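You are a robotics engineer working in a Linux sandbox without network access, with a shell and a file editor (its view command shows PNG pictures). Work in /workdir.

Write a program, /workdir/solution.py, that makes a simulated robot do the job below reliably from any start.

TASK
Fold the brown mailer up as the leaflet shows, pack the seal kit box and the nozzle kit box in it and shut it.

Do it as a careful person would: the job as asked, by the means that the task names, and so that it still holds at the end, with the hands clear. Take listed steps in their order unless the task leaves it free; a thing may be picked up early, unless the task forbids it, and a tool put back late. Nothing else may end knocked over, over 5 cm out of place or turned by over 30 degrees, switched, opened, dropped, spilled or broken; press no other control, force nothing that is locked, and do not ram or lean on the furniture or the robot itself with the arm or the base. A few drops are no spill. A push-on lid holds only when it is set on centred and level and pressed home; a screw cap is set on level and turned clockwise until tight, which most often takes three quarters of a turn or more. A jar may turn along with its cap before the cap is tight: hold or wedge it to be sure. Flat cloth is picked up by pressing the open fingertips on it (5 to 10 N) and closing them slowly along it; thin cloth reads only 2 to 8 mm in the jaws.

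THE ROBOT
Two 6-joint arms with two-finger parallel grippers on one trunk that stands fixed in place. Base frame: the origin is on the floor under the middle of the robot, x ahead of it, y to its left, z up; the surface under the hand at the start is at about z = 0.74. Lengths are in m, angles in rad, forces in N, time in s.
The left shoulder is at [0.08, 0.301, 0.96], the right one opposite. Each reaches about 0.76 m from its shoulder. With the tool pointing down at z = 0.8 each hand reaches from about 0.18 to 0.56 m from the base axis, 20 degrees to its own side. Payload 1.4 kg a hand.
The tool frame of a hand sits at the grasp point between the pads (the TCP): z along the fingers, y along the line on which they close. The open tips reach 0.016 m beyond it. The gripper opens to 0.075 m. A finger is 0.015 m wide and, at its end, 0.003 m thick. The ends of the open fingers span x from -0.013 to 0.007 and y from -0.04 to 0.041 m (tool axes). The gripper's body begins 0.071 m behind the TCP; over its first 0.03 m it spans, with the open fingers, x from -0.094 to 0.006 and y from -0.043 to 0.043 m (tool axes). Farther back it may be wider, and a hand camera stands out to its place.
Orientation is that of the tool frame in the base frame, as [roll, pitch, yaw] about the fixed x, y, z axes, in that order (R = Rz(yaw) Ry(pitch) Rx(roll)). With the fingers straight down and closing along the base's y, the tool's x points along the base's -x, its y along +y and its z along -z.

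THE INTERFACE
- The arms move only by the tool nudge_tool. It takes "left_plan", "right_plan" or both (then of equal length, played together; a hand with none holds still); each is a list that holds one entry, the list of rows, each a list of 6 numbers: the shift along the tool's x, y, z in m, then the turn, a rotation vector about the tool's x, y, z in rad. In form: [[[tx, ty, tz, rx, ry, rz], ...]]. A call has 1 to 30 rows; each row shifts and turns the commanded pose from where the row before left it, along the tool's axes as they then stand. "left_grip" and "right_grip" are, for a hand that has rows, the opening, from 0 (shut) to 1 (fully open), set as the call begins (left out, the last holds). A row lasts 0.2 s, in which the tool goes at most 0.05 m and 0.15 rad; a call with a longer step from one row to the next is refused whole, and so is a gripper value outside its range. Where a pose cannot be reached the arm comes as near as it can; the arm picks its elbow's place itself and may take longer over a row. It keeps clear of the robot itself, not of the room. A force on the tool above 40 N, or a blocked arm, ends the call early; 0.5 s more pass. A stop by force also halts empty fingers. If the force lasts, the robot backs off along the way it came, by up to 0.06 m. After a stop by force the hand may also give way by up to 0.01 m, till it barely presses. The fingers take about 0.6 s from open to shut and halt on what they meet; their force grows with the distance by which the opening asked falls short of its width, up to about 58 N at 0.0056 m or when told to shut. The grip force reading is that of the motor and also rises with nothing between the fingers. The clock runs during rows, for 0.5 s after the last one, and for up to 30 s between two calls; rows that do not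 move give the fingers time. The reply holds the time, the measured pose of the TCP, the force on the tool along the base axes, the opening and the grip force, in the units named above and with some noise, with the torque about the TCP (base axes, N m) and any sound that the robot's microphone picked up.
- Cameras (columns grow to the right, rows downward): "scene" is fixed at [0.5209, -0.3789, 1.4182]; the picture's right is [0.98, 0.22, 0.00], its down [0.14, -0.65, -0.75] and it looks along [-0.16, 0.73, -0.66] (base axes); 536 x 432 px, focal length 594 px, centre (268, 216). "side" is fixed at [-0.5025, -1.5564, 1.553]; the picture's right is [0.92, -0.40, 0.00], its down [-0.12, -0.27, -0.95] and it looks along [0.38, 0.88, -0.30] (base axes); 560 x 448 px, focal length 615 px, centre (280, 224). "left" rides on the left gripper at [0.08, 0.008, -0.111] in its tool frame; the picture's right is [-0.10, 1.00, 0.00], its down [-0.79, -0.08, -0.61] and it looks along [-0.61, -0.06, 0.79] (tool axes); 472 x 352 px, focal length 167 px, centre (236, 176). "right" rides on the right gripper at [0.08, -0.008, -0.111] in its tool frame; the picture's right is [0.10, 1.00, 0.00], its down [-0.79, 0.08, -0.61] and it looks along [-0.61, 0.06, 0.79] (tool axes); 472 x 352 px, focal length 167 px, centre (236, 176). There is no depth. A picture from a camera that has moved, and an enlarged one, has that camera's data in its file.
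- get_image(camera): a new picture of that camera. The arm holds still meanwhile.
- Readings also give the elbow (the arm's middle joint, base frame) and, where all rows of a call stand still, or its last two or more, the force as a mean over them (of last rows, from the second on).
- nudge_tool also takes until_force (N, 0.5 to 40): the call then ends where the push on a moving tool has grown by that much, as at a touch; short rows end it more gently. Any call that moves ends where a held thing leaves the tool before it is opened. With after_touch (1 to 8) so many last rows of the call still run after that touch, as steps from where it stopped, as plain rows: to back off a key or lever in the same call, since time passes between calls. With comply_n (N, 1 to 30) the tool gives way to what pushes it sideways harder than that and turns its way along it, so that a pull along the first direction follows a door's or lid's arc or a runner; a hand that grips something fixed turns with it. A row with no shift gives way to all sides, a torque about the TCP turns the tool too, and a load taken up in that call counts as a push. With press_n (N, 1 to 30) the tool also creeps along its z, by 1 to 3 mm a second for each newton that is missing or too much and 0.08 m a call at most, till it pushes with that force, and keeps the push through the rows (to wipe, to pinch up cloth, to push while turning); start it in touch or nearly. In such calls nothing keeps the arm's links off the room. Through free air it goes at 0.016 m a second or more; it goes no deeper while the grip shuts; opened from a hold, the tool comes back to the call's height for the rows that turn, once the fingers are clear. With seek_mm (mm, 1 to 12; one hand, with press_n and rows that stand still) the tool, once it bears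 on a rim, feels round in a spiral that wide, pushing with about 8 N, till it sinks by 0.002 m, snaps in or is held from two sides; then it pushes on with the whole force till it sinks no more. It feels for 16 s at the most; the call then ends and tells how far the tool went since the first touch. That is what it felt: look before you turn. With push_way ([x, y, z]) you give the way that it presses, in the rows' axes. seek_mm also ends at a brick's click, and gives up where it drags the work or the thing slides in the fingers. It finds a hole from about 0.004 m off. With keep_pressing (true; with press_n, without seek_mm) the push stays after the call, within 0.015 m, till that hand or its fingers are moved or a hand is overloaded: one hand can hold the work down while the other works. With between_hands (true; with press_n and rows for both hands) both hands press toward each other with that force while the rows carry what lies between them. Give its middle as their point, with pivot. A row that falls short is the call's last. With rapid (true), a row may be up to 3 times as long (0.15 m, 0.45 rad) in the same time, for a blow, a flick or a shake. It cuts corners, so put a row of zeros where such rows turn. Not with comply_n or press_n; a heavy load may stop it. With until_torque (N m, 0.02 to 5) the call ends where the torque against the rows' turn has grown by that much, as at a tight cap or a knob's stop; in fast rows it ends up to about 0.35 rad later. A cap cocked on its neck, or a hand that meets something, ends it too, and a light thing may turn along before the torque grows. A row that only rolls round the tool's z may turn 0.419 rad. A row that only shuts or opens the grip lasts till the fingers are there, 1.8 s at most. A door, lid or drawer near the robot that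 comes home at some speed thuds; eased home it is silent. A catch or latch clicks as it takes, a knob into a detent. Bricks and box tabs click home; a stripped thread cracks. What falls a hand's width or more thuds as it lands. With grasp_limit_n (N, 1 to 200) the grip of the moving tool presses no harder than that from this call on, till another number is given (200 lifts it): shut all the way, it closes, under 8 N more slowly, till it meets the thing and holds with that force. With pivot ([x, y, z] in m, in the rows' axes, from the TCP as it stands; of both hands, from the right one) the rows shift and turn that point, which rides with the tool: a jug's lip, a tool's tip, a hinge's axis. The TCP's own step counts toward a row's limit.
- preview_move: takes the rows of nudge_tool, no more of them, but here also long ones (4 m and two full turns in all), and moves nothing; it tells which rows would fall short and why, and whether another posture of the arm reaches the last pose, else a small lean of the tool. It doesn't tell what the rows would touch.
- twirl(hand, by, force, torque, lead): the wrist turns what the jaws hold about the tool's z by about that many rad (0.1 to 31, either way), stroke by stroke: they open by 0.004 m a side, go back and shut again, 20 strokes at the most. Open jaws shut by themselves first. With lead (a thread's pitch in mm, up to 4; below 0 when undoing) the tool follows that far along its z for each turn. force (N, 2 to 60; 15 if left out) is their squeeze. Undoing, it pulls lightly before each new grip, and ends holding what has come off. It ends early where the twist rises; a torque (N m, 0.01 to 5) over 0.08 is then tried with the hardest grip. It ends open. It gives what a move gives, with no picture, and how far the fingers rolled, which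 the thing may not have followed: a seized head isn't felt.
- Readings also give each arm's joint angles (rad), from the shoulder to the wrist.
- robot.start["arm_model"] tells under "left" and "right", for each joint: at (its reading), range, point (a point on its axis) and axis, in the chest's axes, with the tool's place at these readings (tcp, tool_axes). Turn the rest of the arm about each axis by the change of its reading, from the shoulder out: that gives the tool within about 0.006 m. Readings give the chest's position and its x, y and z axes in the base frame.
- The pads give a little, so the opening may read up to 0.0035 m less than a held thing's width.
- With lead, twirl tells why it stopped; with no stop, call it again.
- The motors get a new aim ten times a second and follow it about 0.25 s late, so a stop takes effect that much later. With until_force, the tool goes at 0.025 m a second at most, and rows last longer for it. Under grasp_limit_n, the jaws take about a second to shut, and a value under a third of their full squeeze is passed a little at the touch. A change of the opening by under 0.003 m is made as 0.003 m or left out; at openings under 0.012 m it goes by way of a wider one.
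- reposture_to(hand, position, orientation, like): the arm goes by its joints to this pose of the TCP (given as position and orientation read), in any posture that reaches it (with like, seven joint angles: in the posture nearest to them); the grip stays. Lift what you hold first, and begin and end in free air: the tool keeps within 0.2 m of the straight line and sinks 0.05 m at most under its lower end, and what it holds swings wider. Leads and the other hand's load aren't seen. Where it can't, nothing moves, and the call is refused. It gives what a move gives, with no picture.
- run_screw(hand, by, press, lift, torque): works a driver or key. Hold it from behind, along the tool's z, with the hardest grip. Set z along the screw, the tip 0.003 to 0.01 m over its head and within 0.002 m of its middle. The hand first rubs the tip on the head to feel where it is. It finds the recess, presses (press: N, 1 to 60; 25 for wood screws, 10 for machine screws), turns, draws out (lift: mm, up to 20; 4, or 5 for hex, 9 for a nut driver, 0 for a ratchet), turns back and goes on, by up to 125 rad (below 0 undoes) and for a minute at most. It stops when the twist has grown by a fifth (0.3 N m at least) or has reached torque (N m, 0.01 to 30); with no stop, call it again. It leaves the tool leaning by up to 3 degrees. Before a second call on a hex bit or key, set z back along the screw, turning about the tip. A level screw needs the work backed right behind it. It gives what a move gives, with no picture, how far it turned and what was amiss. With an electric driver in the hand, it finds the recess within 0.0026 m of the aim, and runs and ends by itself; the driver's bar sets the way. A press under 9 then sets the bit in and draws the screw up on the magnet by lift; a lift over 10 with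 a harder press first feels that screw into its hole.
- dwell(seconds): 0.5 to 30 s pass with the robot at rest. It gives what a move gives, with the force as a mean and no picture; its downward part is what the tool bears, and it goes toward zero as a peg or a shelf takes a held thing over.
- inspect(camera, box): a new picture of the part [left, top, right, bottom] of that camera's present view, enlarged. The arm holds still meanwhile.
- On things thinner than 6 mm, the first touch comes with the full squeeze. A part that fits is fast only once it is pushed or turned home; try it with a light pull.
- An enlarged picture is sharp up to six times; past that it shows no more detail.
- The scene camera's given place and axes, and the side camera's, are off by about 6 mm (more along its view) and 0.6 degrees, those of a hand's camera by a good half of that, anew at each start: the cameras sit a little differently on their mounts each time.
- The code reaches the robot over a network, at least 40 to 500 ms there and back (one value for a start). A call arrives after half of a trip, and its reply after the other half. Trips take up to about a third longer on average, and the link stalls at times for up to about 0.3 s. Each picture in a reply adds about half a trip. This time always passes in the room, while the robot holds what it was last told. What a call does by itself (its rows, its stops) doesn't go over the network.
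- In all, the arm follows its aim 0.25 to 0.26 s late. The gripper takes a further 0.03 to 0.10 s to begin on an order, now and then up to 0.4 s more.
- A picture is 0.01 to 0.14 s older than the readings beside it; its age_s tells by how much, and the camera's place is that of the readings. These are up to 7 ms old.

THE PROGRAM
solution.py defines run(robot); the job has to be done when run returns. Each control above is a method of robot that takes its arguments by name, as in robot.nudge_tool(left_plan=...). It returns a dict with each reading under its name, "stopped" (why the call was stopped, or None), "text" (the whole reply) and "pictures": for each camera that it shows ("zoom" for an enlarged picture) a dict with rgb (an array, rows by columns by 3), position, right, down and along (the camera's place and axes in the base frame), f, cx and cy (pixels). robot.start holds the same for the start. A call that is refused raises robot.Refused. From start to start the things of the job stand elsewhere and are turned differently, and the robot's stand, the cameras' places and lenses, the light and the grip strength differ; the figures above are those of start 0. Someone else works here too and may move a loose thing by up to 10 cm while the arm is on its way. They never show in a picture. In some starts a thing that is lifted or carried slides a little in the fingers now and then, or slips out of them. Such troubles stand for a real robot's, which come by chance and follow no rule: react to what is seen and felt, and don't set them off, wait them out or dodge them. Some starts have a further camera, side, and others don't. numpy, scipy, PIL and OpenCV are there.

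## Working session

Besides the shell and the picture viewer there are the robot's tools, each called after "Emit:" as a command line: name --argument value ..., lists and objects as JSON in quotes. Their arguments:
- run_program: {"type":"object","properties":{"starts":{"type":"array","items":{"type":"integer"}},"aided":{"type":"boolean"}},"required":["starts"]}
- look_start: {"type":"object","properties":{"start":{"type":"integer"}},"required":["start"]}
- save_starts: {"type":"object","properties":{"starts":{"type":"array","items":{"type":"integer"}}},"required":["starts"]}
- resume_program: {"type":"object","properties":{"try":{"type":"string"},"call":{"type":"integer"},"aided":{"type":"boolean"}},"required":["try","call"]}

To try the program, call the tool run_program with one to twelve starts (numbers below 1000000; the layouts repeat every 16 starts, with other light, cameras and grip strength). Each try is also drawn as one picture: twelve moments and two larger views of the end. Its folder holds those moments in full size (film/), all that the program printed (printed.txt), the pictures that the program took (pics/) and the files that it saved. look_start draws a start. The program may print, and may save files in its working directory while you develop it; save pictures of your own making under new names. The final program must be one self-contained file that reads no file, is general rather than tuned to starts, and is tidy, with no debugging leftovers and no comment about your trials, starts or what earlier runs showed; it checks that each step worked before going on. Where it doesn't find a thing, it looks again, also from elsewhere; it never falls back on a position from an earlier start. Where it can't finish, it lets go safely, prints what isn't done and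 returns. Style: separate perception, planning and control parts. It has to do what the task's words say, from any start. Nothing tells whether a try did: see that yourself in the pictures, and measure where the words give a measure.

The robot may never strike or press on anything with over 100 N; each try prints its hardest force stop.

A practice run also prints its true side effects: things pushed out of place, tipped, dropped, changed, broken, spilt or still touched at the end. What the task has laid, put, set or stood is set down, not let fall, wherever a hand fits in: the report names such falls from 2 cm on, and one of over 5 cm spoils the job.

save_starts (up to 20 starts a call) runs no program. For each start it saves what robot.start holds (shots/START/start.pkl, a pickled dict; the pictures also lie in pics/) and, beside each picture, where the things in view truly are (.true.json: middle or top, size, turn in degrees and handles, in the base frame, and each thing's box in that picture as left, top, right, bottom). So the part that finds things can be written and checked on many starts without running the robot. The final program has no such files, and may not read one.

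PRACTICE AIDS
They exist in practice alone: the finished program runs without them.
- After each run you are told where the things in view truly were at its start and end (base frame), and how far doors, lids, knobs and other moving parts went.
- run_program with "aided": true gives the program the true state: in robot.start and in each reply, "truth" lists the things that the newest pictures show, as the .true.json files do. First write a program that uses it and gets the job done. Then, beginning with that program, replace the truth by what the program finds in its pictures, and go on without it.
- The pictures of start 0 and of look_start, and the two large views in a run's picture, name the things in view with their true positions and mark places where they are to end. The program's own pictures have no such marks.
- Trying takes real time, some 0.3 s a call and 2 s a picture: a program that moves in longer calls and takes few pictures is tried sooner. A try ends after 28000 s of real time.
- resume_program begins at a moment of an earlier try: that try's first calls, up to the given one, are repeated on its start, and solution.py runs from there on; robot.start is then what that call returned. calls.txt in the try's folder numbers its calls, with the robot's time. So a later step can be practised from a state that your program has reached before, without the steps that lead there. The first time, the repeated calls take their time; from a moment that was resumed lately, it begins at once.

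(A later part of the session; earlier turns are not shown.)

Emit:
run_program --starts '[212,213,214,215,216,217,218,219,220,221,222,223]' --aided false

```text
start 212: the program ran to its end; ended at 2333 s after 1087 calls; force stops 0; side effects: none; picture: runs/108_start212/film.png
truly, at the start (base frame, m): brown mailer middle [0.352, 0.315, 0.741], turned -125.0 degrees; seal kit box middle [0.584, 0.561, 0.75], turned 178.0 degrees; brown mailer inside top [0.355, 0.312, 0.743], turned -125.0 degrees; nozzle kit box middle [0.484, 0.04, 0.75], turned -52.0 degrees; port cap middle [0.372, -0.321, 0.751], turned -90.0 degrees; port cap middle [0.372, -0.383, 0.751], turned -90.0 degrees; port cap middle [0.372, -0.259, 0.751], turned -90.0 degrees; outlet valve middle [0.44, -0.373, 0.753], turned -90.0 degrees; port cap middle [0.372, -0.197, 0.751], turned -90.0 degrees; outlet valve middle [0.5, -0.373, 0.753], turned -65.0 degrees; port cap middle [0.372, -0.135, 0.751], turned -90.0 degrees; outlet valve middle [0.56, -0.373, 0.753], turned -40.0 degrees; port cap middle [0.372, -0.073, 0.751], turned -90.0 degrees; brown mailer left front ear middle [0.346, 0.449, 0.741], turned to -0.0 degrees (shut 90.0, open 0.0); brown mailer front wall middle [0.284, 0.362, 0.741], turned to 0.0 degrees (shut 90.0, open 0.0); inlet valve middle [0.44, -0.083, 0.753], turned -90.0 degrees
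truly, at the end (base frame, m): brown mailer middle [0.359, 0.193, 0.741], turned -60.0 degrees; seal kit box middle [0.357, 0.197, 0.753], turned 118.0 degrees; brown mailer inside top [0.363, 0.195, 0.743], turned -60.0 degrees; nozzle kit box middle [0.357, 0.194, 0.773], turned -62.0 degrees; port cap middle [0.372, -0.135, 0.751], turned -90.0 degrees; port cap middle [0.372, -0.197, 0.751], turned -90.0 degrees; port cap middle [0.372, -0.073, 0.751], turned -90.0 degrees; port cap middle [0.372, -0.259, 0.751], turned -90.0 degrees; inlet valve middle [0.44, -0.083, 0.753], turned -90.0 degrees; port cap middle [0.372, -0.321, 0.751], turned -90.0 degrees; inlet valve middle [0.5, -0.083, 0.753], turned -65.0 degrees; port cap middle [0.372, -0.383, 0.751], turned -90.0 degrees; outlet valve middle [0.44, -0.373, 0.753], turned -90.0 degrees; brown mailer right wall top middle [0.402, 0.119, 0.804], turned to 92.4 degrees (shut 90.0, open 0.0); inlet valve middle [0.56, -0.083, 0.753], turned -40.0 degrees; brown mailer left wall top middle [0.316, 0.267, 0.805], turned to 89.9 degrees (shut 90.0, open 0.0)
truly, parts that move: brown mailer left front ear turns from 90 (shut) to 0 (open) degrees: -0 at the start, -23.8 to 162.7 on the way, 89.4 at the end; brown mailer front wall turns from 90 (shut) to 0 (open) degrees: 0 at the start, 0 to 146.7 on the way, 89.2 at the end; brown mailer right lid wing turns from 90 (shut) to 0 (open) degrees: 0 at the start, 0 to 151.5 on the way, 90.2 at the end; brown mailer right back ear turns from 90 (shut) to 0 (open) degrees: 0 at the start, -14.6 to 158.9 on the way, 89.5 at the end; brown mailer right inner wall turns from 90 (shut) to 0 (open) degrees: -0 at the start, -0 to 108 on the way, 86.9 at the end; brown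 mailer right wall top turns from 90 (shut) to 0 (open) degrees: -0 at the start, -0 to 99.3 on the way, 92.4 at the end; brown mailer right front ear turns from 90 (shut) to 0 (open) degrees: -0 at the start, -23.8 to 142.5 on the way, 89.4 at the end; brown mailer left outer wall turns from 90 (shut) to 0 (open) degrees: -0 at the start, -0.1 to 90.6 on the way, 89.6 at the end
raising the tuck flap: the tuck flap did not come up
raising the tuck flap: the tuck flap did not come up
creasing the back wall: the fingertips have slipped off the card
creasing the back wall: the fingertips have slipped off the card
The mailer is folded, packed and shut.

start 213: the program ran to its end; ended at 1836 s after 891 calls; force stops 0; side effects: none; picture: runs/108_start213/film.png
truly, at the start (base frame, m): brown mailer middle [0.436, -0.169, 0.741], turned -129.0 degrees; seal kit box middle [0.695, -0.013, 0.75], turned 29.0 degrees; brown mailer inside top [0.439, -0.171, 0.743], turned -129.0 degrees; nozzle kit box middle [0.397, -0.498, 0.75], turned -132.0 degrees; port cap middle [0.168, -0.5, 0.751], turned -135.0 degrees; port cap middle [0.124, -0.544, 0.751], turned -135.0 degrees; inlet valve middle [0.253, -0.511, 0.753], turned -135.0 degrees; port cap middle [0.212, -0.456, 0.751], turned -135.0 degrees; port cap middle [0.08, -0.588, 0.751], turned -135.0 degrees; inlet valve middle [0.295, -0.554, 0.753], turned -110.0 degrees; inlet valve middle [0.338, -0.596, 0.753], turned -85.0 degrees; outlet valve middle [0.048, -0.716, 0.753], turned -135.0 degrees; outlet valve middle [0.09, -0.759, 0.753], turned -110.0 degrees; outlet valve middle [0.133, -0.801, 0.753], turned -85.0 degrees; brown mailer right inner wall middle [0.318, -0.316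, 0.741], turned to -0.0 degrees (shut 90.0, open 0.0); leaflet middle [0.411, -0.804, 0.873], turned -135.0 degrees
truly, at the end (base frame, m): brown mailer middle [0.353, -0.162, 0.741], turned -121.0 degrees; seal kit box middle [0.351, -0.158, 0.753], turned 59.0 degrees; nozzle kit box middle [0.351, -0.161, 0.773], turned -121.0 degrees; inlet valve middle [0.338, -0.596, 0.753], turned -85.0 degrees; inlet valve middle [0.295, -0.554, 0.753], turned -110.0 degrees; inlet valve middle [0.253, -0.511, 0.753], turned -135.0 degrees; port cap middle [0.212, -0.456, 0.751], turned -135.0 degrees; leaflet middle [0.411, -0.804, 0.873], turned -135.0 degrees; port cap middle [0.168, -0.5, 0.751], turned -135.0 degrees; port cap middle [0.124, -0.544, 0.751], turned -135.0 degrees; brown mailer right back ear middle [0.334, -0.249, 0.771], turned to 89.5 degrees (shut 90.0, open 0.0); brown mailer left front ear middle [0.371, -0.074, 0.772], turned to 89.4 degrees (shut 90.0, open 0.0); brown mailer left wall top middle [0.396, -0.088, 0.805], turned to 87.5 degrees (shut 90.0, open 0.0); brown mailer right wall top middle [0.31, -0.235, 0.804], turned to 93.9 degrees (shut 90.0, open 0.0); leaflet middle [0.73, -0.487, 0.873], turned -129.0 degrees; brown mailer right outer wall middle [0.308, -0.238, 0.773], turned to 89.6 degrees (shut 90.0, open 0.0)
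truly, parts that move: brown mailer right inner wall turns from 90 (shut) to 0 (open) degrees: -0 at the start, -0 to 101.6 on the way, 85.5 at the end; brown mailer right lid wing turns from 90 (shut) to 0 (open) degrees: 0 at the start, -0.9 to 155.4 on the way, 92.6 at the end; brown mailer right back ear turns from 90 (shut) to 0 (open) degrees: 0 at the start, -23.9 to 154.7 on the way, 89.5 at the end; brown mailer right wall top turns from 90 (shut) to 0 (open) degrees: -0 at the start, -0 to 98.8 on the way, 93.9 at the end; brown mailer right outer wall turns from 90 (shut) to 0 (open) degrees: -0 at the start, -0.1 to 90.5 on the way, 89.6 at the end; brown mailer left front ear turns from 90 (shut) to 0 (open) degrees: -0 at the start, -26.8 to 155.4 on the way, 89.4 at the end; brown mailer left wall top turns from 90 (shut) to 0 (open) degrees: -0 at the start, -0.1 to 99.1 on the way, 87.5 at the end; brown mailer left outer wall turns from 90 (shut) to 0 (open) degrees: -0 at the start, -0.1 to 90.4 on the way, 89.6 at the end
raising the tuck flap: the tuck flap did not come up
raising the tuck flap: the tuck flap did not come up
folding the left back ear: the mailer has been moved
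The mailer is folded, packed and shut.

start 214: the program ran to its end; ended at 2502 s after 1246 calls; force stops 2, the hardest at 45 N; side effects: none; picture: runs/108_start214/film.png
truly, at the start (base frame, m): brown mailer middle [0.46, -0.192, 0.741], turned -107.0 degrees; seal kit box middle [0.728, -0.091, 0.75], turned 170.0 degrees; brown mailer inside top [0.464, -0.193, 0.743], turned -107.0 degrees; nozzle kit box middle [0.366, -0.459, 0.75], turned 64.0 degrees; brown mailer left front ear middle [0.413, -0.066, 0.741], turned to -0.0 degrees (shut 90.0, open 0.0); brown mailer right front ear middle [0.351, -0.272, 0.741], turned to -0.0 degrees (shut 90.0, open 0.0); brown mailer right wall top middle [0.415, -0.341, 0.741], turned to -0.0 degrees (shut 90.0, open 0.0); brown mailer right inner wall middle [0.406, -0.373, 0.741], turned to -0.0 degrees (shut 90.0, open 0.0); brown mailer right outer wall middle [0.425, -0.307, 0.741], turned to -0.0 degrees (shut 90.0, open 0.0); brown mailer front wall middle [0.381, -0.169, 0.741], turned to 0.0 degrees (shut 90.0, open 0.0); port cap middle [0.211, -0.456, 0.751], turned -135.0 degrees; brown mailer right back ear middle [0.507, -0.319, 0.741], turned to 0.0 degrees (shut 90.0, open 0.0); brown mailer left outer wall middle [0.495, -0.077, 0.741], turned to -0.0 degrees (shut 90.0, open 0.0); inlet valve middle [0.252, -0.511, 0.753], turned -135.0 degrees; brown mailer left wall top middle [0.505, -0.044, 0.741], turned to -0.0 degrees (shut 90.0, open 0.0); brown mailer left inner wall middle [0.514, -0.012, 0.741], turned to -0.0 degrees (shut 90.0, open 0.0)
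truly, at the end (base frame, m): brown mailer middle [0.318, -0.326, 0.741], turned -66.0 degrees; seal kit box middle [0.299, -0.337, 0.753], turned -66.0 degrees; brown mailer inside top [0.322, -0.324, 0.743], turned -66.0 degrees; nozzle kit box middle [0.293, -0.338, 0.773], turned 115.0 degrees; leaflet middle [0.411, -0.804, 0.873], turned -135.0 degrees; inlet valve middle [0.339, -0.598, 0.753], turned -87.0 degrees; inlet valve middle [0.28, -0.559, 0.753], turned -92.0 degrees; inlet valve middle [0.252, -0.511, 0.753], turned -135.0 degrees; port cap middle [0.124, -0.544, 0.751], turned -135.0 degrees; port cap middle [0.168, -0.5, 0.751], turned -135.0 degrees; port cap middle [0.08, -0.588, 0.751], turned -135.0 degrees; port cap middle [0.211, -0.456, 0.751], turned -135.0 degrees; brown mailer right lid wing middle [0.368, -0.388, 0.85], turned to 89.2 degrees (shut 90.0, open 0.0); brown mailer right wall top middle [0.352, -0.404, 0.805], turned to 86.7 degrees (shut 90.0, open 0.0); brown mailer left wall top middle [0.268, -0.212, 0.796], turned to 45.5 degrees (shut 90.0, open 0.0); brown mailer left lid wing middle [0.306, -0.248, 0.85], turned to 91.2 degrees (shut 90.0, open 0.0)
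truly, parts that move: brown mailer left front ear turns from 90 (shut) to 0 (open) degrees: -0 at the start, -13.4 to 158.9 on the way, 94.7 at the end; brown mailer right front ear turns from 90 (shut) to 0 (open) degrees: -0 at the start, -13.4 to 159.8 on the way, 89.4 at the end; brown mailer right wall top turns from 90 (shut) to 0 (open) degrees: -0 at the start, -0.1 to 98 on the way, 86.7 at the end; brown mailer right inner wall turns from 90 (shut) to 0 (open) degrees: -0 at the start, -0.1 to 110.4 on the way, 92.6 at the end; brown mailer right outer wall turns from 90 (shut) to 0 (open) degrees: -0 at the start, -0.1 to 90.6 on the way, 89.6 at the end; brown mailer front wall turns from 90 (shut) to 0 (open) degrees: 0 at the start, 0 to 142.9 on the way, 89.5 at the end; brown mailer right back ear turns from 90 (shut) to 0 (open) degrees: 0 at the start, -26.2 to 158.4 on the way, 89.4 at the end; brown mailer left outer wall turns from 90 (shut) to 0 (open) degrees: -0 at the start, -0.2 to 90.5 on the way, 53.8 at the end
raising the front flap: a move ended early: stopped in row 4 (right hand): the force on the tool passed its limit at 40 N (the readings are from after the stop); the commanded pose is now the measured one
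raising the front flap: the front flap did not come up
raising the tuck flap: the tuck flap did not come up
rolling in the left side wall: a move ended early: stopped in row 2 (left hand): the held thing left the tool; the commanded pose is now the measured one
shutting the lid: there is no room for it
shutting the lid: a move ended early: stopped in row 4 (right hand): the force on the tool passed its limit at 45 N (the readings are from after the stop); the commanded pose is now the measured one
folding the right wing: there is no room for it
shutting the lid: there is no room for it
shutting the lid: there is no room for it
shutting the lid: there is no room for it
shutting the lid: there is no room for it
shutting the lid: there is no room for it
Stopped: shutting the lid did not work. Not done: shutting the lid, pressing the lid home.

start 215: the program ran to its end; ended at 1878 s after 983 calls; force stops 0; side effects: none; picture: runs/108_start215/film.png
truly, at the start (base frame, m): brown mailer middle [0.437, -0.087, 0.741], turned -167.0 degrees; seal kit box middle [0.572, 0.108, 0.75], turned -121.0 degrees; brown mailer inside top [0.438, -0.091, 0.743], turned -167.0 degrees; nozzle kit box middle [0.241, -0.266, 0.75], turned -27.0 degrees; brown mailer right back ear middle [0.35, -0.19, 0.741], turned to 0.0 degrees (shut 90.0, open 0.0); brown mailer right lid wing middle [0.376, -0.269, 0.741], turned to 0.0 degrees (shut 90.0, open 0.0); brown mailer right outer wall middle [0.32, -0.114, 0.741], turned to -0.0 degrees (shut 90.0, open 0.0); brown mailer right wall top middle [0.286, -0.121, 0.741], turned to -0.0 degrees (shut 90.0, open 0.0); brown mailer right inner wall middle [0.253, -0.129, 0.741], turned to -0.0 degrees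 (shut 90.0, open 0.0); brown mailer back wall middle [0.455, -0.168, 0.741], turned to -0.0 degrees (shut 90.0, open 0.0); brown mailer lid middle [0.474, -0.247, 0.741], turned to -0.0 degrees (shut 90.0, open 0.0); brown mailer right front ear middle [0.314, -0.031, 0.741], turned to -0.0 degrees (shut 90.0, open 0.0); port cap middle [0.176, -0.35, 0.751], turned -135.0 degrees; brown mailer tuck flap middle [0.491, -0.323, 0.741], turned to -0.0 degrees (shut 90.0, open 0.0); inlet valve middle [0.217, -0.405, 0.753], turned -135.0 degrees; brown mailer front wall middle [0.418, -0.006, 0.741], turned to 0.0 degrees (shut 90.0, open 0.0)
truly, at the end (base frame, m): brown mailer middle [0.371, -0.111, 0.741], turned -82.0 degrees; seal kit box middle [0.369, -0.107, 0.753], turned 98.0 degrees; brown mailer inside top [0.375, -0.111, 0.743], turned -82.0 degrees; nozzle kit box middle [0.369, -0.106, 0.773], turned 98.0 degrees; inlet valve middle [0.26, -0.448, 0.753], turned -110.0 degrees; inlet valve middle [0.217, -0.405, 0.753], turned -135.0 degrees; inlet valve middle [0.302, -0.49, 0.753], turned -85.0 degrees; port cap middle [0.176, -0.35, 0.751], turned -135.0 degrees; brown mailer left wall top middle [0.36, -0.027, 0.804], turned to 92.2 degrees (shut 90.0, open 0.0); brown mailer left outer wall middle [0.359, -0.023, 0.773], turned to 89.6 degrees (shut 90.0, open 0.0); brown mailer left back ear middle [0.388, -0.023, 0.771], turned to 89.5 degrees (shut 90.0, open 0.0); brown mailer left inner wall middle [0.36, -0.031, 0.774], turned to 87.1 degrees (shut 90.0, open 0.0); brown mailer left lid wing middle [0.362, -0.035, 0.779], turned to 91.8 degrees (shut 90.0, open 0.0); brown mailer left front ear middle [0.331, -0.031, 0.772], turned to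 89.4 degrees (shut 90.0, open 0.0); leaflet middle [0.375, -0.698, 0.873], turned -135.0 degrees; outlet valve middle [0.097, -0.695, 0.753], turned -85.0 degrees
truly, parts that move: brown mailer right back ear turns from 90 (shut) to 0 (open) degrees: 0 at the start, -18.9 to 153.7 on the way, 89.5 at the end; brown mailer right lid wing turns from 90 (shut) to 0 (open) degrees: 0 at the start, 0 to 151.6 on the way, 89.9 at the end; brown mailer right outer wall turns from 90 (shut) to 0 (open) degrees: -0 at the start, -0.8 to 90.4 on the way, 89.6 at the end; brown mailer right wall top turns from 90 (shut) to 0 (open) degrees: -0 at the start, -0.1 to 99 on the way, 88.3 at the end; brown mailer right inner wall turns from 90 (shut) to 0 (open) degrees: -0 at the start, -0 to 103.2 on the way, 91 at the end; brown mailer back wall turns from 90 (shut) to 0 (open) degrees: -0 at the start, -0.1 to 144.6 on the way, 91.2 at the end; brown mailer lid turns from 90 (shut) to 0 (open) degrees: -0 at the start, -16.3 to 91.5 on the way, 91.5 at the end; brown mailer right front ear turns from 90 (shut) to 0 (open) degrees: -0 at the start, -18.8 to 163.3 on the way, 89.5 at the end
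raising the front flap: the front flap did not come up
shutting the lid: the tuck flap has not gone in
shutting the lid: the tuck flap has not gone in
shutting the lid: the tuck flap has not gone in
The mailer is folded, packed and shut.

start 216: the program ran to its end; ended at 2087 s after 935 calls; force stops 0; side effects: none; picture: runs/108_start216/film.png
truly, at the start (base frame, m): brown mailer middle [0.412, -0.061, 0.741], turned -128.0 degrees; seal kit box middle [0.732, 0.028, 0.75], turned -110.0 degrees; brown mailer inside top [0.415, -0.063, 0.743], turned -128.0 degrees; nozzle kit box middle [0.356, -0.317, 0.75], turned -75.0 degrees; brown mailer right back ear middle [0.409, -0.196, 0.741], turned to 0.0 degrees (shut 90.0, open 0.0); brown mailer right lid wing middle [0.479, -0.241, 0.741], turned to 0.0 degrees (shut 90.0, open 0.0); brown mailer right inner wall middle [0.295, -0.209, 0.741], turned to -0.0 degrees (shut 90.0, open 0.0); brown mailer right wall top middle [0.316, -0.182, 0.741], turned to -0.0 degrees (shut 90.0, open 0.0); inlet valve middle [0.26, -0.377, 0.753], turned -110.0 degrees; inlet valve middle [0.302, -0.419, 0.753], turned -85.0 degrees; brown mailer right outer wall middle [0.338, -0.155, 0.741], turned to -0.0 degrees (shut 90.0, open 0.0); inlet valve middle [0.217, -0.334, 0.753], turned -135.0 degrees; port cap middle [0.176, -0.279, 0.751], turned -135.0 degrees; brown mailer back wall middle [0.477, -0.112, 0.741], turned to -0.0 degrees (shut 90.0, open 0.0); brown mailer lid middle [0.541, -0.163, 0.741], turned to -0.0 degrees (shut 90.0, open 0.0); brown mailer right front ear middle [0.281, -0.095, 0.741], turned to -0.0 degrees (shut 90.0, open 0.0)
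truly, at the end (base frame, m): brown mailer middle [0.336, -0.009, 0.741], turned 30.0 degrees; seal kit box middle [0.333, -0.013, 0.753], turned 31.0 degrees; nozzle kit box middle [0.335, -0.013, 0.773], turned -148.0 degrees; inlet valve middle [0.26, -0.377, 0.753], turned -110.0 degrees; inlet valve middle [0.302, -0.419, 0.753], turned -85.0 degrees; inlet valve middle [0.217, -0.334, 0.753], turned -135.0 degrees; port cap middle [0.176, -0.279, 0.751], turned -135.0 degrees; leaflet middle [0.375, -0.627, 0.873], turned -135.0 degrees; brown mailer left front ear middle [0.277, -0.077, 0.772], turned to 89.4 degrees (shut 90.0, open 0.0); brown mailer left wall top middle [0.262, -0.052, 0.804], turned to 91.7 degrees (shut 90.0, open 0.0); brown mailer left outer wall middle [0.259, -0.054, 0.773], turned to 89.6 degrees (shut 90.0, open 0.0); brown mailer left inner wall middle [0.265, -0.05, 0.774], turned to 87.7 degrees (shut 90.0, open 0.0); brown mailer left lid wing middle [0.269, -0.046, 0.779], turned to 91.4 degrees (shut 90.0, open 0.0); brown mailer front wall middle [0.362, -0.054, 0.773], turned to 89.2 degrees (shut 90.0, open 0.0); brown mailer tuck flap middle [0.36, -0.052, 0.772], turned to 88.1 degrees (shut 90.0, open 0.0); outlet valve middle [0.054, -0.582, 0.753], turned -110.0 degrees
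truly, parts that move: brown mailer right back ear turns from 90 (shut) to 0 (open) degrees: 0 at the start, -27.3 to 151.6 on the way, 89.5 at the end; brown mailer right lid wing turns from 90 (shut) to 0 (open) degrees: 0 at the start, 0 to 157.5 on the way, 93.9 at the end; brown mailer right inner wall turns from 90 (shut) to 0 (open) degrees: -0 at the start, -0 to 109.8 on the way, 90.8 at the end; brown mailer right wall top turns from 90 (shut) to 0 (open) degrees: -0 at the start, -0.1 to 99.6 on the way, 88.6 at the end; brown mailer right outer wall turns from 90 (shut) to 0 (open) degrees: -0 at the start, -2.5 to 90.4 on the way, 89.6 at the end; brown mailer back wall turns from 90 (shut) to 0 (open) degrees: -0 at the start, -0.2 to 147.5 on the way, 91.2 at the end; brown mailer lid turns from 90 (shut) to 0 (open) degrees: -0 at the start, -0.1 to 91.5 on the way, 91.4 at the end; brown mailer right front ear turns from 90 (shut) to 0 (open) degrees: -0 at the start, -27.8 to 155.5 on the way, 89.4 at the end
raising the front flap: the front flap did not come up
raising the tuck flap: the tuck flap did not come up
raising the tuck flap: the tuck flap did not come up
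shutting the lid: the tuck flap has not gone in
The mailer is folded, packed and shut.

start 217: the program ran to its end; ended at 2204 s after 924 calls; force stops 1, the hardest at 40 N; side effects: none; picture: runs/108_start217/film.png
truly, at the start (base frame, m): brown mailer middle [0.389, -0.088, 0.741], turned -99.0 degrees; seal kit box middle [0.572, 0.161, 0.75], turned -174.0 degrees; brown mailer inside top [0.393, -0.089, 0.743], turned -99.0 degrees; nozzle kit box middle [0.255, -0.316, 0.75], turned -52.0 degrees; brown mailer right outer wall middle [0.371, -0.207, 0.741], turned to -0.0 degrees (shut 90.0, open 0.0); brown mailer right wall top middle [0.365, -0.241, 0.741], turned to -0.0 degrees (shut 90.0, open 0.0); brown mailer right front ear middle [0.292, -0.182, 0.741], turned to -0.0 degrees (shut 90.0, open 0.0); brown mailer right inner wall middle [0.36, -0.275, 0.741], turned to -0.0 degrees (shut 90.0, open 0.0); brown mailer right back ear middle [0.453, -0.207, 0.741], turned to 0.0 degrees (shut 90.0, open 0.0); brown mailer front wall middle [0.308, -0.075, 0.741], turned to 0.0 degrees (shut 90.0, open 0.0); brown mailer back wall middle [0.471, -0.101, 0.741], turned to -0.0 degrees (shut 90.0, open 0.0); brown mailer right lid wing middle [0.536, -0.213, 0.741], turned to 0.0 degrees (shut 90.0, open 0.0); inlet valve middle [0.182, -0.37, 0.753], turned -135.0 degrees; inlet valve middle [0.224, -0.412, 0.753], turned -110.0 degrees; brown mailer lid middle [0.552, -0.114, 0.741], turned to -0.0 degrees (shut 90.0, open 0.0); brown mailer left front ear middle [0.325, 0.031, 0.741], turned to -0.0 degrees (shut 90.0, open 0.0)
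truly, at the end (base frame, m): brown mailer middle [0.3, -0.06, 0.741], turned -101.0 degrees; seal kit box middle [0.302, -0.054, 0.753], turned 81.0 degrees; brown mailer inside top [0.304, -0.061, 0.743], turned -101.0 degrees; nozzle kit box middle [0.299, -0.052, 0.773], turned 80.0 degrees; inlet valve middle [0.267, -0.455, 0.753], turned -85.0 degrees; inlet valve middle [0.224, -0.412, 0.753], turned -110.0 degrees; inlet valve middle [0.182, -0.37, 0.753], turned -135.0 degrees; leaflet middle [0.34, -0.662, 0.873], turned -135.0 degrees; brown mailer left wall top middle [0.317, 0.024, 0.804], turned to 92.5 degrees (shut 90.0, open 0.0); brown mailer right wall top middle [0.283, -0.143, 0.805], turned to 87.3 degrees (shut 90.0, open 0.0); brown mailer right outer wall middle [0.283, -0.147, 0.773], turned to 89.6 degrees (shut 90.0, open 0.0); brown mailer left outer wall middle [0.318, 0.027, 0.773], turned to 89.6 degrees (shut 90.0, open 0.0); brown mailer left front ear middle [0.288, 0.029, 0.772], turned to 89.4 degrees (shut 90.0, open 0.0); brown mailer right back ear middle [0.311, -0.149, 0.771], turned to 89.5 degrees (shut 90.0, open 0.0); brown mailer right inner wall middle [0.284, -0.14, 0.774], turned to 92.1 degrees (shut 90.0, open 0.0); brown mailer left inner wall middle [0.316, 0.02, 0.774], turned to 86.9 degrees (shut 90.0, open 0.0)
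truly, parts that move: brown mailer right outer wall turns from 90 (shut) to 0 (open) degrees: -0 at the start, -0.1 to 90.5 on the way, 89.6 at the end; brown mailer right wall top turns from 90 (shut) to 0 (open) degrees: -0 at the start, -0.1 to 98.9 on the way, 87.3 at the end; brown mailer right front ear turns from 90 (shut) to 0 (open) degrees: -0 at the start, -24 to 162.2 on the way, 89.5 at the end; brown mailer right inner wall turns from 90 (shut) to 0 (open) degrees: -0 at the start, -0 to 111.4 on the way, 92.1 at the end; brown mailer right back ear turns from 90 (shut) to 0 (open) degrees: 0 at the start, -25.1 to 154.6 on the way, 89.5 at the end; brown mailer front wall turns from 90 (shut) to 0 (open) degrees: 0 at the start, 0 to 146.8 on the way, 89.2 at the end; brown mailer back wall turns from 90 (shut) to 0 (open) degrees: -0 at the start, -0.2 to 146.9 on the way, 91.2 at the end; brown mailer right lid wing turns from 90 (shut) to 0 (open) degrees: 0 at the start, 0 to 150.2 on the way, 89.5 at the end
raising the front flap: a move ended early: stopped in row 4 (right hand): the force on the tool passed its limit at 40 N (the readings are from after the stop); the commanded pose is now the measured one
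raising the tuck flap: the tuck flap did not come up
raising the tuck flap: the tuck flap did not come up
raising the tuck flap: the tuck flap did not come up
creasing the front wall: the fingertips have slipped off the card
creasing the back wall: the fingertips have slipped off the card
packing the seal kit box: the seal kit box has been moved
The mailer is folded, packed and shut.

start 218: the program ran to its end; ended at 1642 s after 778 calls; force stops 0; side effects: none; picture: runs/108_start218/film.png
truly, at the start (base frame, m): brown mailer middle [0.394, -0.023, 0.741], turned -138.0 degrees; seal kit box middle [0.716, 0.03, 0.75], turned -102.0 degrees; brown mailer inside top [0.397, -0.026, 0.743], turned -138.0 degrees; nozzle kit box middle [0.362, -0.282, 0.75], turned 109.0 degrees; brown mailer right back ear middle [0.369, -0.155, 0.741], turned to 0.0 degrees (shut 90.0, open 0.0); brown mailer right outer wall middle [0.305, -0.103, 0.741], turned to -0.0 degrees (shut 90.0, open 0.0); brown mailer right wall top middle [0.279, -0.126, 0.741], turned to -0.0 degrees (shut 90.0, open 0.0); brown mailer right lid wing middle [0.43, -0.212, 0.741], turned to 0.0 degrees (shut 90.0, open 0.0); brown mailer right inner wall middle [0.254, -0.149, 0.741], turned to -0.0 degrees (shut 90.0, open 0.0); brown mailer back wall middle [0.45, -0.085, 0.741], turned to -0.0 degrees (shut 90.0, open 0.0); brown mailer lid middle [0.504, -0.145, 0.741], turned to -0.0 degrees (shut 90.0, open 0.0); brown mailer right front ear middle [0.26, -0.034, 0.741], turned to -0.0 degrees (shut 90.0, open 0.0); port cap middle [0.176, -0.279, 0.751], turned -135.0 degrees; inlet valve middle [0.217, -0.334, 0.753], turned -135.0 degrees; brown mailer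 tuck flap middle [0.556, -0.203, 0.741], turned to -0.0 degrees (shut 90.0, open 0.0); brown mailer front wall middle [0.339, 0.039, 0.741], turned to 0.0 degrees (shut 90.0, open 0.0)
truly, at the end (base frame, m): brown mailer middle [0.349, -0.026, 0.741], turned -61.0 degrees; seal kit box middle [0.35, -0.023, 0.753], turned -59.0 degrees; brown mailer inside top [0.353, -0.024, 0.743], turned -61.0 degrees; nozzle kit box middle [0.346, -0.023, 0.773], turned 120.0 degrees; inlet valve middle [0.26, -0.377, 0.753], turned -110.0 degrees; inlet valve middle [0.302, -0.419, 0.753], turned -85.0 degrees; inlet valve middle [0.217, -0.334, 0.753], turned -135.0 degrees; port cap middle [0.176, -0.279, 0.751], turned -135.0 degrees; leaflet middle [0.375, -0.627, 0.873], turned -135.0 degrees; brown mailer right front ear middle [0.364, -0.115, 0.772], turned to 89.5 degrees (shut 90.0, open 0.0); brown mailer right wall top middle [0.39, -0.101, 0.804], turned to 93.8 degrees (shut 90.0, open 0.0); brown mailer right outer wall middle [0.392, -0.103, 0.773], turned to 89.6 degrees (shut 90.0, open 0.0); brown mailer right inner wall middle [0.388, -0.097, 0.773], turned to 85.5 degrees (shut 90.0, open 0.0); brown mailer right lid wing middle [0.387, -0.092, 0.779], turned to 91.9 degrees (shut 90.0, open 0.0); brown mailer right back ear middle [0.415, -0.087, 0.771], turned to 89.5 degrees (shut 90.0, open 0.0); brown mailer left wall top middle [0.308, 0.049, 0.804], turned to 93.3 degrees (shut 90.0, open 0.0)
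truly, parts that move: brown mailer right back ear turns from 90 (shut) to 0 (open) degrees: 0 at the start, -21.2 to 151.8 on the way, 89.5 at the end; brown mailer right outer wall turns from 90 (shut) to 0 (open) degrees: -0 at the start, -0 to 90.4 on the way, 89.6 at the end; brown mailer right wall top turns from 90 (shut) to 0 (open) degrees: -0 at the start, -0 to 98.9 on the way, 93.8 at the end; brown mailer right lid wing turns from 90 (shut) to 0 (open) degrees: 0 at the start, 0 to 154.2 on the way, 91.9 at the end; brown mailer right inner wall turns from 90 (shut) to 0 (open) degrees: -0 at the start, -0 to 108.9 on the way, 85.5 at the end; brown mailer back wall turns from 90 (shut) to 0 (open) degrees: -0 at the start, -0.1 to 145.5 on the way, 91.2 at the end; brown mailer lid turns from 90 (shut) to 0 (open) degrees: -0 at the start, -0.1 to 91.5 on the way, 91.4 at the end; brown mailer right front ear turns from 90 (shut) to 0 (open) degrees: -0 at the start, -25 to 158.7 on the way, 89.5 at the end
raising the front flap: the front flap did not come up
raising the tuck flap: the tuck flap did not come up
The mailer is folded, packed and shut.

start 219: the program ran to its end; ended at 2058 s after 946 calls; force stops 0; side effects: none; picture: runs/108_start219/film.png
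truly, at the start (base frame, m): brown mailer middle [0.449, -0.105, 0.741], turned -113.0 degrees; seal kit box middle [0.654, 0.118, 0.75], turned -130.0 degrees; brown mailer inside top [0.452, -0.107, 0.743], turned -113.0 degrees; nozzle kit box middle [0.352, -0.377, 0.75], turned -75.0 degrees; brown mailer right front ear middle [0.332, -0.173, 0.741], turned to -0.0 degrees (shut 90.0, open 0.0); brown mailer right inner wall middle [0.376, -0.279, 0.741], turned to -0.0 degrees (shut 90.0, open 0.0); brown mailer right wall top middle [0.389, -0.248, 0.741], turned to -0.0 degrees (shut 90.0, open 0.0); brown mailer right outer wall middle [0.403, -0.216, 0.741], turned to -0.0 degrees (shut 90.0, open 0.0); port cap middle [0.211, -0.385, 0.751], turned -135.0 degrees; brown mailer right back ear middle [0.483, -0.236, 0.741], turned to 0.0 degrees (shut 90.0, open 0.0); brown mailer front wall middle [0.372, -0.073, 0.741], turned to 0.0 degrees (shut 90.0, open 0.0); inlet valve middle [0.252, -0.441, 0.753], turned -135.0 degrees; port cap middle [0.168, -0.429, 0.751], turned -135.0 degrees; inlet valve middle [0.295, -0.483, 0.753], turned -110.0 degrees; brown mailer back wall middle [0.526, -0.137, 0.741], turned to -0.0 degrees (shut 90.0, open 0.0); brown mailer right lid wing middle [0.562, -0.261, 0.741], turned to 0.0 degrees (shut 90.0, open 0.0)
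truly, at the end (base frame, m): brown mailer middle [0.387, -0.135, 0.741], turned 10.0 degrees; seal kit box middle [0.384, -0.137, 0.753], turned -170.0 degrees; brown mailer inside top [0.387, -0.131, 0.743], turned 10.0 degrees; nozzle kit box middle [0.393, -0.139, 0.773], turned 10.0 degrees; inlet valve middle [0.252, -0.441, 0.753], turned -135.0 degrees; inlet valve middle [0.295, -0.483, 0.753], turned -110.0 degrees; port cap middle [0.168, -0.429, 0.751], turned -135.0 degrees; port cap middle [0.211, -0.385, 0.751], turned -135.0 degrees; inlet valve middle [0.337, -0.525, 0.753], turned -85.0 degrees; port cap middle [0.124, -0.473, 0.751], turned -135.0 degrees; port cap middle [0.08, -0.517, 0.751], turned -135.0 degrees; port cap middle [0.036, -0.561, 0.751], turned -135.0 degrees; leaflet middle [0.411, -0.733, 0.873], turned -135.0 degrees; outlet valve middle [0.047, -0.646, 0.753], turned -135.0 degrees; outlet valve middle [0.132, -0.73, 0.753], turned -85.0 degrees; brown mailer left front ear middle [0.309, -0.178, 0.772], turned to 89.5 degrees (shut 90.0, open 0.0)
truly, parts that move: brown mailer right front ear turns from 90 (shut) to 0 (open) degrees: -0 at the start, -17.2 to 160.7 on the way, 89.5 at the end; brown mailer right inner wall turns from 90 (shut) to 0 (open) degrees: -0 at the start, -0.2 to 110.3 on the way, 91.6 at the end; brown mailer right wall top turns from 90 (shut) to 0 (open) degrees: -0 at the start, -0.2 to 99.1 on the way, 87.7 at the end; brown mailer right outer wall turns from 90 (shut) to 0 (open) degrees: -0 at the start, -0.1 to 90.5 on the way, 89.6 at the end; brown mailer right back ear turns from 90 (shut) to 0 (open) degrees: 0 at the start, -23 to 155.9 on the way, 89.5 at the end; brown mailer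 front wall turns from 90 (shut) to 0 (open) degrees: 0 at the start, 0 to 144.3 on the way, 89.2 at the end; brown mailer back wall turns from 90 (shut) to 0 (open) degrees: -0 at the start, -0.1 to 146.1 on the way, 91.2 at the end; brown mailer right lid wing turns from 90 (shut) to 0 (open) degrees: 0 at the start, 0 to 161.3 on the way, 94.7 at the end
raising the front flap: the front flap did not come up
raising the front flap: the front flap did not come up
raising the tuck flap: the tuck flap did not come up
raising the tuck flap: the tuck flap did not come up
raising the tuck flap: the tuck flap did not come up
The mailer is folded, packed and shut.

start 220: the program ran to its end; ended at 1850 s after 823 calls; force stops 0; side effects: none; picture: runs/108_start220/film.png
truly, at the start (base frame, m): brown mailer middle [0.365, -0.034, 0.741], turned -156.0 degrees; seal kit box middle [0.655, 0.134, 0.75], turned -140.0 degrees; brown mailer inside top [0.367, -0.038, 0.743], turned -156.0 degrees; nozzle kit box middle [0.353, -0.342, 0.75], turned 102.0 degrees; leaflet middle [0.375, -0.627, 0.873], turned -135.0 degrees; inlet valve middle [0.302, -0.419, 0.753], turned -85.0 degrees; inlet valve middle [0.26, -0.377, 0.753], turned -110.0 degrees; inlet valve middle [0.217, -0.334, 0.753], turned -135.0 degrees; outlet valve middle [0.097, -0.624, 0.753], turned -85.0 degrees; outlet valve middle [0.054, -0.582, 0.753], turned -110.0 degrees; port cap middle [0.176, -0.279, 0.751], turned -135.0 degrees; outlet valve middle [0.012, -0.54, 0.753], turned -135.0 degrees; port cap middle [-0.043, -0.499, 0.751], turned -135.0 degrees; brown mailer right lid wing middle [0.342, -0.225, 0.741], turned to 0.0 degrees (shut 90.0, open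 0.0); brown mailer tuck flap middle [0.465, -0.255, 0.741], turned to -0.0 degrees (shut 90.0, open 0.0); brown mailer right back ear middle [0.301, -0.153, 0.741], turned to 0.0 degrees (shut 90.0, open 0.0)
truly, at the end (base frame, m): brown mailer middle [0.362, -0.079, 0.741], turned -76.0 degrees; seal kit box middle [0.357, -0.078, 0.753], turned 103.0 degrees; brown mailer inside top [0.366, -0.078, 0.743], turned -76.0 degrees; nozzle kit box middle [0.358, -0.076, 0.773], turned 103.0 degrees; inlet valve middle [0.302, -0.419, 0.753], turned -85.0 degrees; inlet valve middle [0.26, -0.377, 0.753], turned -110.0 degrees; leaflet middle [0.375, -0.627, 0.873], turned -135.0 degrees; inlet valve middle [0.217, -0.334, 0.753], turned -135.0 degrees; brown mailer right wall top middle [0.383, -0.162, 0.804], turned to 93.2 degrees (shut 90.0, open 0.0); brown mailer right outer wall middle [0.383, -0.165, 0.773], turned to 89.6 degrees (shut 90.0, open 0.0); brown mailer right lid wing middle [0.382, -0.154, 0.779], turned to 89.0 degrees (shut 90.0, open 0.0); brown mailer right inner wall middle [0.382, -0.158, 0.773], turned to 86.1 degrees (shut 90.0, open 0.0); port cap middle [0.176, -0.279, 0.751], turned -135.0 degrees; leaflet middle [0.679, -0.3, 0.873], turned -141.0 degrees; brown mailer left wall top middle [0.341, 0.003, 0.805], turned to 85.2 degrees (shut 90.0, open 0.0); brown mailer lid middle [0.362, -0.079, 0.802], turned to 91.5 degrees (shut 90.0, open 0.0)
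truly, parts that move: brown mailer right lid wing turns from 90 (shut) to 0 (open) degrees: 0 at the start, 0 to 146.3 on the way, 89 at the end; brown mailer tuck flap turns from 90 (shut) to 0 (open) degrees: -0 at the start, -38.4 to 136.9 on the way, 88.1 at the end; brown mailer right back ear turns from 90 (shut) to 0 (open) degrees: 0 at the start, -22.6 to 157.5 on the way, 89.4 at the end; brown mailer left front ear turns from 90 (shut) to 0 (open) degrees: -0 at the start, -23.2 to 164.8 on the way, 89.5 at the end; brown mailer front wall turns from 90 (shut) to 0 (open) degrees: 0 at the start, 0 to 146.4 on the way, 89.2 at the end; brown mailer left outer wall turns from 90 (shut) to 0 (open) degrees: -0 at the start, -0.1 to 90.6 on the way, 89.6 at the end; brown mailer right front ear turns from 90 (shut) to 0 (open) degrees: -0 at the start, -23.2 to 157.4 on the way, 89.4 at the end; brown mailer left wall top turns from 90 (shut) to 0 (open) degrees: -0 at the start, -0 to 98.3 on the way, 85.2 at the end
raising the tuck flap: the tuck flap did not come up
The mailer is folded, packed and shut.

start 221: the program ran to its end; ended at 1898 s after 881 calls; force stops 0; side effects: none; picture: runs/108_start221/film.png
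truly, at the start (base frame, m): brown mailer middle [0.456, -0.078, 0.741], turned -127.0 degrees; seal kit box middle [0.73, -0.025, 0.75], turned -105.0 degrees; brown mailer inside top [0.459, -0.08, 0.743], turned -127.0 degrees; nozzle kit box middle [0.389, -0.31, 0.75], turned 76.0 degrees; brown mailer right inner wall middle [0.343, -0.229, 0.741], turned to -0.0 degrees (shut 90.0, open 0.0); brown mailer right wall top middle [0.364, -0.202, 0.741], turned to -0.0 degrees (shut 90.0, open 0.0); port cap middle [0.211, -0.315, 0.751], turned -135.0 degrees; brown mailer right outer wall middle [0.384, -0.174, 0.741], turned to -0.0 degrees (shut 90.0, open 0.0); inlet valve middle [0.252, -0.37, 0.753], turned -135.0 degrees; brown mailer right front ear middle [0.327, -0.115, 0.741], turned to -0.0 degrees (shut 90.0, open 0.0); brown mailer front wall middle [0.39, -0.028, 0.741], turned to 0.0 degrees (shut 90.0, open 0.0); brown mailer right back ear middle [0.457, -0.213, 0.741], turned to 0.0 degrees (shut 90.0, open 0.0); inlet valve middle [0.295, -0.412, 0.753], turned -110.0 degrees; port cap middle [0.168, -0.359, 0.751], turned -135.0 degrees; brown mailer left front ear middle [0.455, 0.057, 0.741], turned to -0.0 degrees (shut 90.0, open 0.0); inlet valve middle [0.337, -0.455, 0.753], turned -85.0 degrees
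truly, at the end (base frame, m): brown mailer middle [0.358, -0.083, 0.741], turned -110.0 degrees; seal kit box middle [0.354, -0.085, 0.753], turned -110.0 degrees; brown mailer inside top [0.362, -0.084, 0.743], turned -110.0 degrees; nozzle kit box middle [0.352, -0.088, 0.773], turned 70.0 degrees; inlet valve middle [0.337, -0.455, 0.753], turned -85.0 degrees; inlet valve middle [0.295, -0.412, 0.753], turned -110.0 degrees; inlet valve middle [0.252, -0.37, 0.753], turned -135.0 degrees; leaflet middle [0.411, -0.662, 0.873], turned -135.0 degrees; port cap middle [0.168, -0.359, 0.751], turned -135.0 degrees; port cap middle [0.211, -0.315, 0.751], turned -135.0 degrees; port cap middle [0.036, -0.49, 0.751], turned -135.0 degrees; outlet valve middle [0.047, -0.575, 0.753], turned -135.0 degrees; brown mailer right wall top middle [0.329, -0.163, 0.804], turned to 92.6 degrees (shut 90.0, open 0.0); brown mailer left wall top middle [0.386, -0.003, 0.804], turned to 92.4 degrees (shut 90.0, open 0.0); brown mailer right back ear middle [0.356, -0.172, 0.771], turned to 89.5 degrees (shut 90.0, open 0.0); brown mailer right outer wall middle [0.328, -0.166, 0.773], turned to 89.6 degrees (shut 90.0, open 0.0)
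truly, parts that move: brown mailer right inner wall turns from 90 (shut) to 0 (open) degrees: -0 at the start, -0.1 to 110.5 on the way, 86.7 at the end; brown mailer right wall top turns from 90 (shut) to 0 (open) degrees: -0 at the start, -0.1 to 99.4 on the way, 92.6 at the end; brown mailer right outer wall turns from 90 (shut) to 0 (open) degrees: -0 at the start, -0 to 90.4 on the way, 89.6 at the end; brown mailer right front ear turns from 90 (shut) to 0 (open) degrees: -0 at the start, -23.7 to 155.7 on the way, 89.4 at the end; brown mailer front wall turns from 90 (shut) to 0 (open) degrees: 0 at the start, 0 to 146.7 on the way, 89.2 at the end; brown mailer right back ear turns from 90 (shut) to 0 (open) degrees: 0 at the start, -20.4 to 152.6 on the way, 89.5 at the end; brown mailer left front ear turns from 90 (shut) to 0 (open) degrees: -0 at the start, -23.7 to 164.1 on the way, 89.5 at the end; brown mailer left outer wall turns from 90 (shut) to 0 (open) degrees: -0 at the start, -0.1 to 90.5 on the way, 89.6 at the end
raising the front flap: the front flap did not come up
raising the tuck flap: the tuck flap did not come up
raising the tuck flap: the tuck flap did not come up
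raising the tuck flap: the tuck flap did not come up
The mailer is folded, packed and shut.

start 222: the program ran to its end; ended at 2048 s after 897 calls; force stops 0; side effects: none; picture: runs/108_start222/film.png
truly, at the start (base frame, m): brown mailer middle [0.284, -0.12, 0.741], turned -137.0 degrees; seal kit box middle [0.557, -0.045, 0.75], turned 123.0 degrees; brown mailer inside top [0.287, -0.123, 0.743], turned -137.0 degrees; nozzle kit box middle [0.237, -0.332, 0.75], turned -7.0 degrees; brown mailer right back ear middle [0.262, -0.253, 0.741], turned to 0.0 degrees (shut 90.0, open 0.0); brown mailer right lid wing middle [0.324, -0.308, 0.741], turned to 0.0 degrees (shut 90.0, open 0.0); brown mailer right wall top middle [0.171, -0.227, 0.741], turned to -0.0 degrees (shut 90.0, open 0.0); brown mailer right outer wall middle [0.197, -0.203, 0.741], turned to -0.0 degrees (shut 90.0, open 0.0); brown mailer right inner wall middle [0.147, -0.25, 0.741], turned to -0.0 degrees (shut 90.0, open 0.0); inlet valve middle [0.147, -0.405, 0.753], turned -135.0 degrees; brown mailer back wall middle [0.341, -0.181, 0.741], turned to -0.0 degrees (shut 90.0, open 0.0); inlet valve middle [0.189, -0.448, 0.753], turned -110.0 degrees; brown mailer lid middle [0.397, -0.24, 0.741], turned to -0.0 degrees (shut 90.0, open 0.0); inlet valve middle [0.231, -0.49, 0.753], turned -85.0 degrees; brown mailer tuck flap middle [0.45, -0.296, 0.741], turned to -0.0 degrees (shut 90.0, open 0.0); brown mailer right front ear middle [0.15, -0.135, 0.741], turned to -0.0 degrees (shut 90.0, open 0.0)
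truly, at the end (base frame, m): brown mailer middle [0.384, 0.048, 0.741], turned -107.0 degrees; seal kit box middle [0.38, 0.048, 0.753], turned 73.0 degrees; brown mailer inside top [0.388, 0.047, 0.743], turned -107.0 degrees; nozzle kit box middle [0.382, 0.047, 0.773], turned 73.0 degrees; brown mailer left wall top middle [0.41, 0.129, 0.804], turned to 90.8 degrees (shut 90.0, open 0.0); brown mailer left front ear middle [0.382, 0.138, 0.772], turned to 89.4 degrees (shut 90.0, open 0.0); brown mailer left outer wall middle [0.411, 0.133, 0.773], turned to 89.6 degrees (shut 90.0, open 0.0); leaflet middle [0.659, -0.329, 0.873], turned -125.0 degrees; brown mailer left inner wall middle [0.409, 0.126, 0.774], turned to 88.5 degrees (shut 90.0, open 0.0); brown mailer left lid wing middle [0.409, 0.121, 0.779], turned to 91.0 degrees (shut 90.0, open 0.0); inlet valve middle [0.231, -0.49, 0.753], turned -85.0 degrees; inlet valve middle [0.189, -0.448, 0.753], turned -110.0 degrees; brown mailer left back ear middle [0.437, 0.121, 0.771], turned to 89.5 degrees (shut 90.0, open 0.0); brown mailer right wall top middle [0.359, -0.033, 0.804], turned to 93.6 degrees (shut 90.0, open 0.0); inlet valve middle [0.147, -0.405, 0.753], turned -135.0 degrees; brown mailer right back ear middle [0.386, -0.042, 0.771], turned to 89.5 degrees (shut 90.0, open 0.0)
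truly, parts that move: brown mailer right back ear turns from 90 (shut) to 0 (open) degrees: 0 at the start, -26.4 to 149.6 on the way, 89.5 at the end; brown mailer right lid wing turns from 90 (shut) to 0 (open) degrees: 0 at the start, 0 to 157.3 on the way, 93.8 at the end; brown mailer right wall top turns from 90 (shut) to 0 (open) degrees: -0 at the start, -0.1 to 99.3 on the way, 93.6 at the end; brown mailer right outer wall turns from 90 (shut) to 0 (open) degrees: -0 at the start, -0 to 90.4 on the way, 89.6 at the end; brown mailer right inner wall turns from 90 (shut) to 0 (open) degrees: -0 at the start, -0.1 to 101.7 on the way, 85.8 at the end; brown mailer back wall turns from 90 (shut) to 0 (open) degrees: -0 at the start, -0.1 to 147.3 on the way, 91.1 at the end; brown mailer lid turns from 90 (shut) to 0 (open) degrees: -0 at the start, -0.1 to 91.5 on the way, 91.5 at the end; brown mailer tuck flap turns from 90 (shut) to 0 (open) degrees: -0 at the start, -37.3 to 137.2 on the way, 88.1 at the end
raising the front flap: the front flap did not come up
raising the tuck flap: the tuck flap did not come up
raising the tuck flap: the tuck flap did not come up
packing the nozzle kit box: the nozzle kit box has slipped out of the hand
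The mailer is folded, packed and shut.

start 223: the program ran to its end; ended at 1795 s after 854 calls; force stops 0; side effects: none; picture: runs/108_start223/film.png
truly, at the start (base frame, m): brown mailer middle [0.471, -0.102, 0.741], turned -106.0 degrees; seal kit box middle [0.745, 0.119, 0.75], turned 130.0 degrees; brown mailer inside top [0.475, -0.103, 0.743], turned -106.0 degrees; nozzle kit box middle [0.462, -0.394, 0.75], turned 1.0 degrees; port cap middle [0.159, -0.438, 0.751], turned -135.0 degrees; port cap middle [0.203, -0.394, 0.751], turned -135.0 degrees; port cap middle [0.115, -0.482, 0.751], turned -135.0 degrees; inlet valve middle [0.288, -0.405, 0.753], turned -135.0 degrees; inlet valve middle [0.33, -0.448, 0.753], turned -110.0 degrees; port cap middle [0.247, -0.35, 0.751], turned -135.0 degrees; inlet valve middle [0.373, -0.49, 0.753], turned -85.0 degrees; port cap middle [0.071, -0.525, 0.751], turned -135.0 degrees; outlet valve middle [0.083, -0.61, 0.753], turned -135.0 degrees; outlet valve middle [0.125, -0.653, 0.753], turned -110.0 degrees; outlet valve middle [0.168, -0.695, 0.753], turned -85.0 degrees; leaflet middle [0.446, -0.698, 0.873], turned -135.0 degrees
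truly, at the end (base frame, m): brown mailer middle [0.448, -0.199, 0.741], turned -149.0 degrees; seal kit box middle [0.449, -0.196, 0.753], turned 31.0 degrees; brown mailer inside top [0.45, -0.203, 0.743], turned -149.0 degrees; nozzle kit box middle [0.447, -0.195, 0.773], turned 31.0 degrees; leaflet middle [0.446, -0.698, 0.873], turned -135.0 degrees; inlet valve middle [0.373, -0.49, 0.753], turned -85.0 degrees; inlet valve middle [0.33, -0.448, 0.753], turned -110.0 degrees; inlet valve middle [0.288, -0.405, 0.753], turned -135.0 degrees; port cap middle [0.159, -0.438, 0.751], turned -135.0 degrees; port cap middle [0.203, -0.394, 0.751], turned -135.0 degrees; port cap middle [0.247, -0.35, 0.751], turned -135.0 degrees; brown mailer left front ear middle [0.505, -0.13, 0.772], turned to 89.4 degrees (shut 90.0, open 0.0); brown mailer front wall middle [0.421, -0.155, 0.773], turned to 89.2 degrees (shut 90.0, open 0.0); brown mailer tuck flap middle [0.422, -0.158, 0.772], turned to 88.1 degrees (shut 90.0, open 0.0); brown mailer left wall top middle [0.52, -0.155, 0.804], turned to 92.4 degrees (shut 90.0, open 0.0); brown mailer right back ear middle [0.39, -0.268, 0.771], turned to 89.5 degrees (shut 90.0, open 0.0)
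truly, parts that move: brown mailer right inner wall turns from 90 (shut) to 0 (open) degrees: -0 at the start, -0.1 to 109.2 on the way, 89.6 at the end; brown mailer right wall top turns from 90 (shut) to 0 (open) degrees: -0 at the start, -0.1 to 99.3 on the way, 89.8 at the end; brown mailer right back ear turns from 90 (shut) to 0 (open) degrees: 0 at the start, -18.4 to 153.8 on the way, 89.5 at the end; brown mailer right outer wall turns from 90 (shut) to 0 (open) degrees: -0 at the start, -0.1 to 90.4 on the way, 89.6 at the end; brown mailer right lid wing turns from 90 (shut) to 0 (open) degrees: 0 at the start, 0 to 159.2 on the way, 94.9 at the end; brown mailer left front ear turns from 90 (shut) to 0 (open) degrees: -0 at the start, -18.7 to 163 on the way, 89.4 at the end; brown mailer left inner wall turns from 90 (shut) to 0 (open) degrees: -0 at the start, -0.1 to 110.6 on the way, 87 at the end; brown mailer left wall top turns from 90 (shut) to 0 (open) degrees: -0 at the start, -0.1 to 97.6 on the way, 92.4 at the end
raising the front flap: the front flap did not come up
raising the tuck flap: the tuck flap did not come up
raising the tuck flap: the tuck flap did not come up
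The mailer is folded, packed and shut.
```

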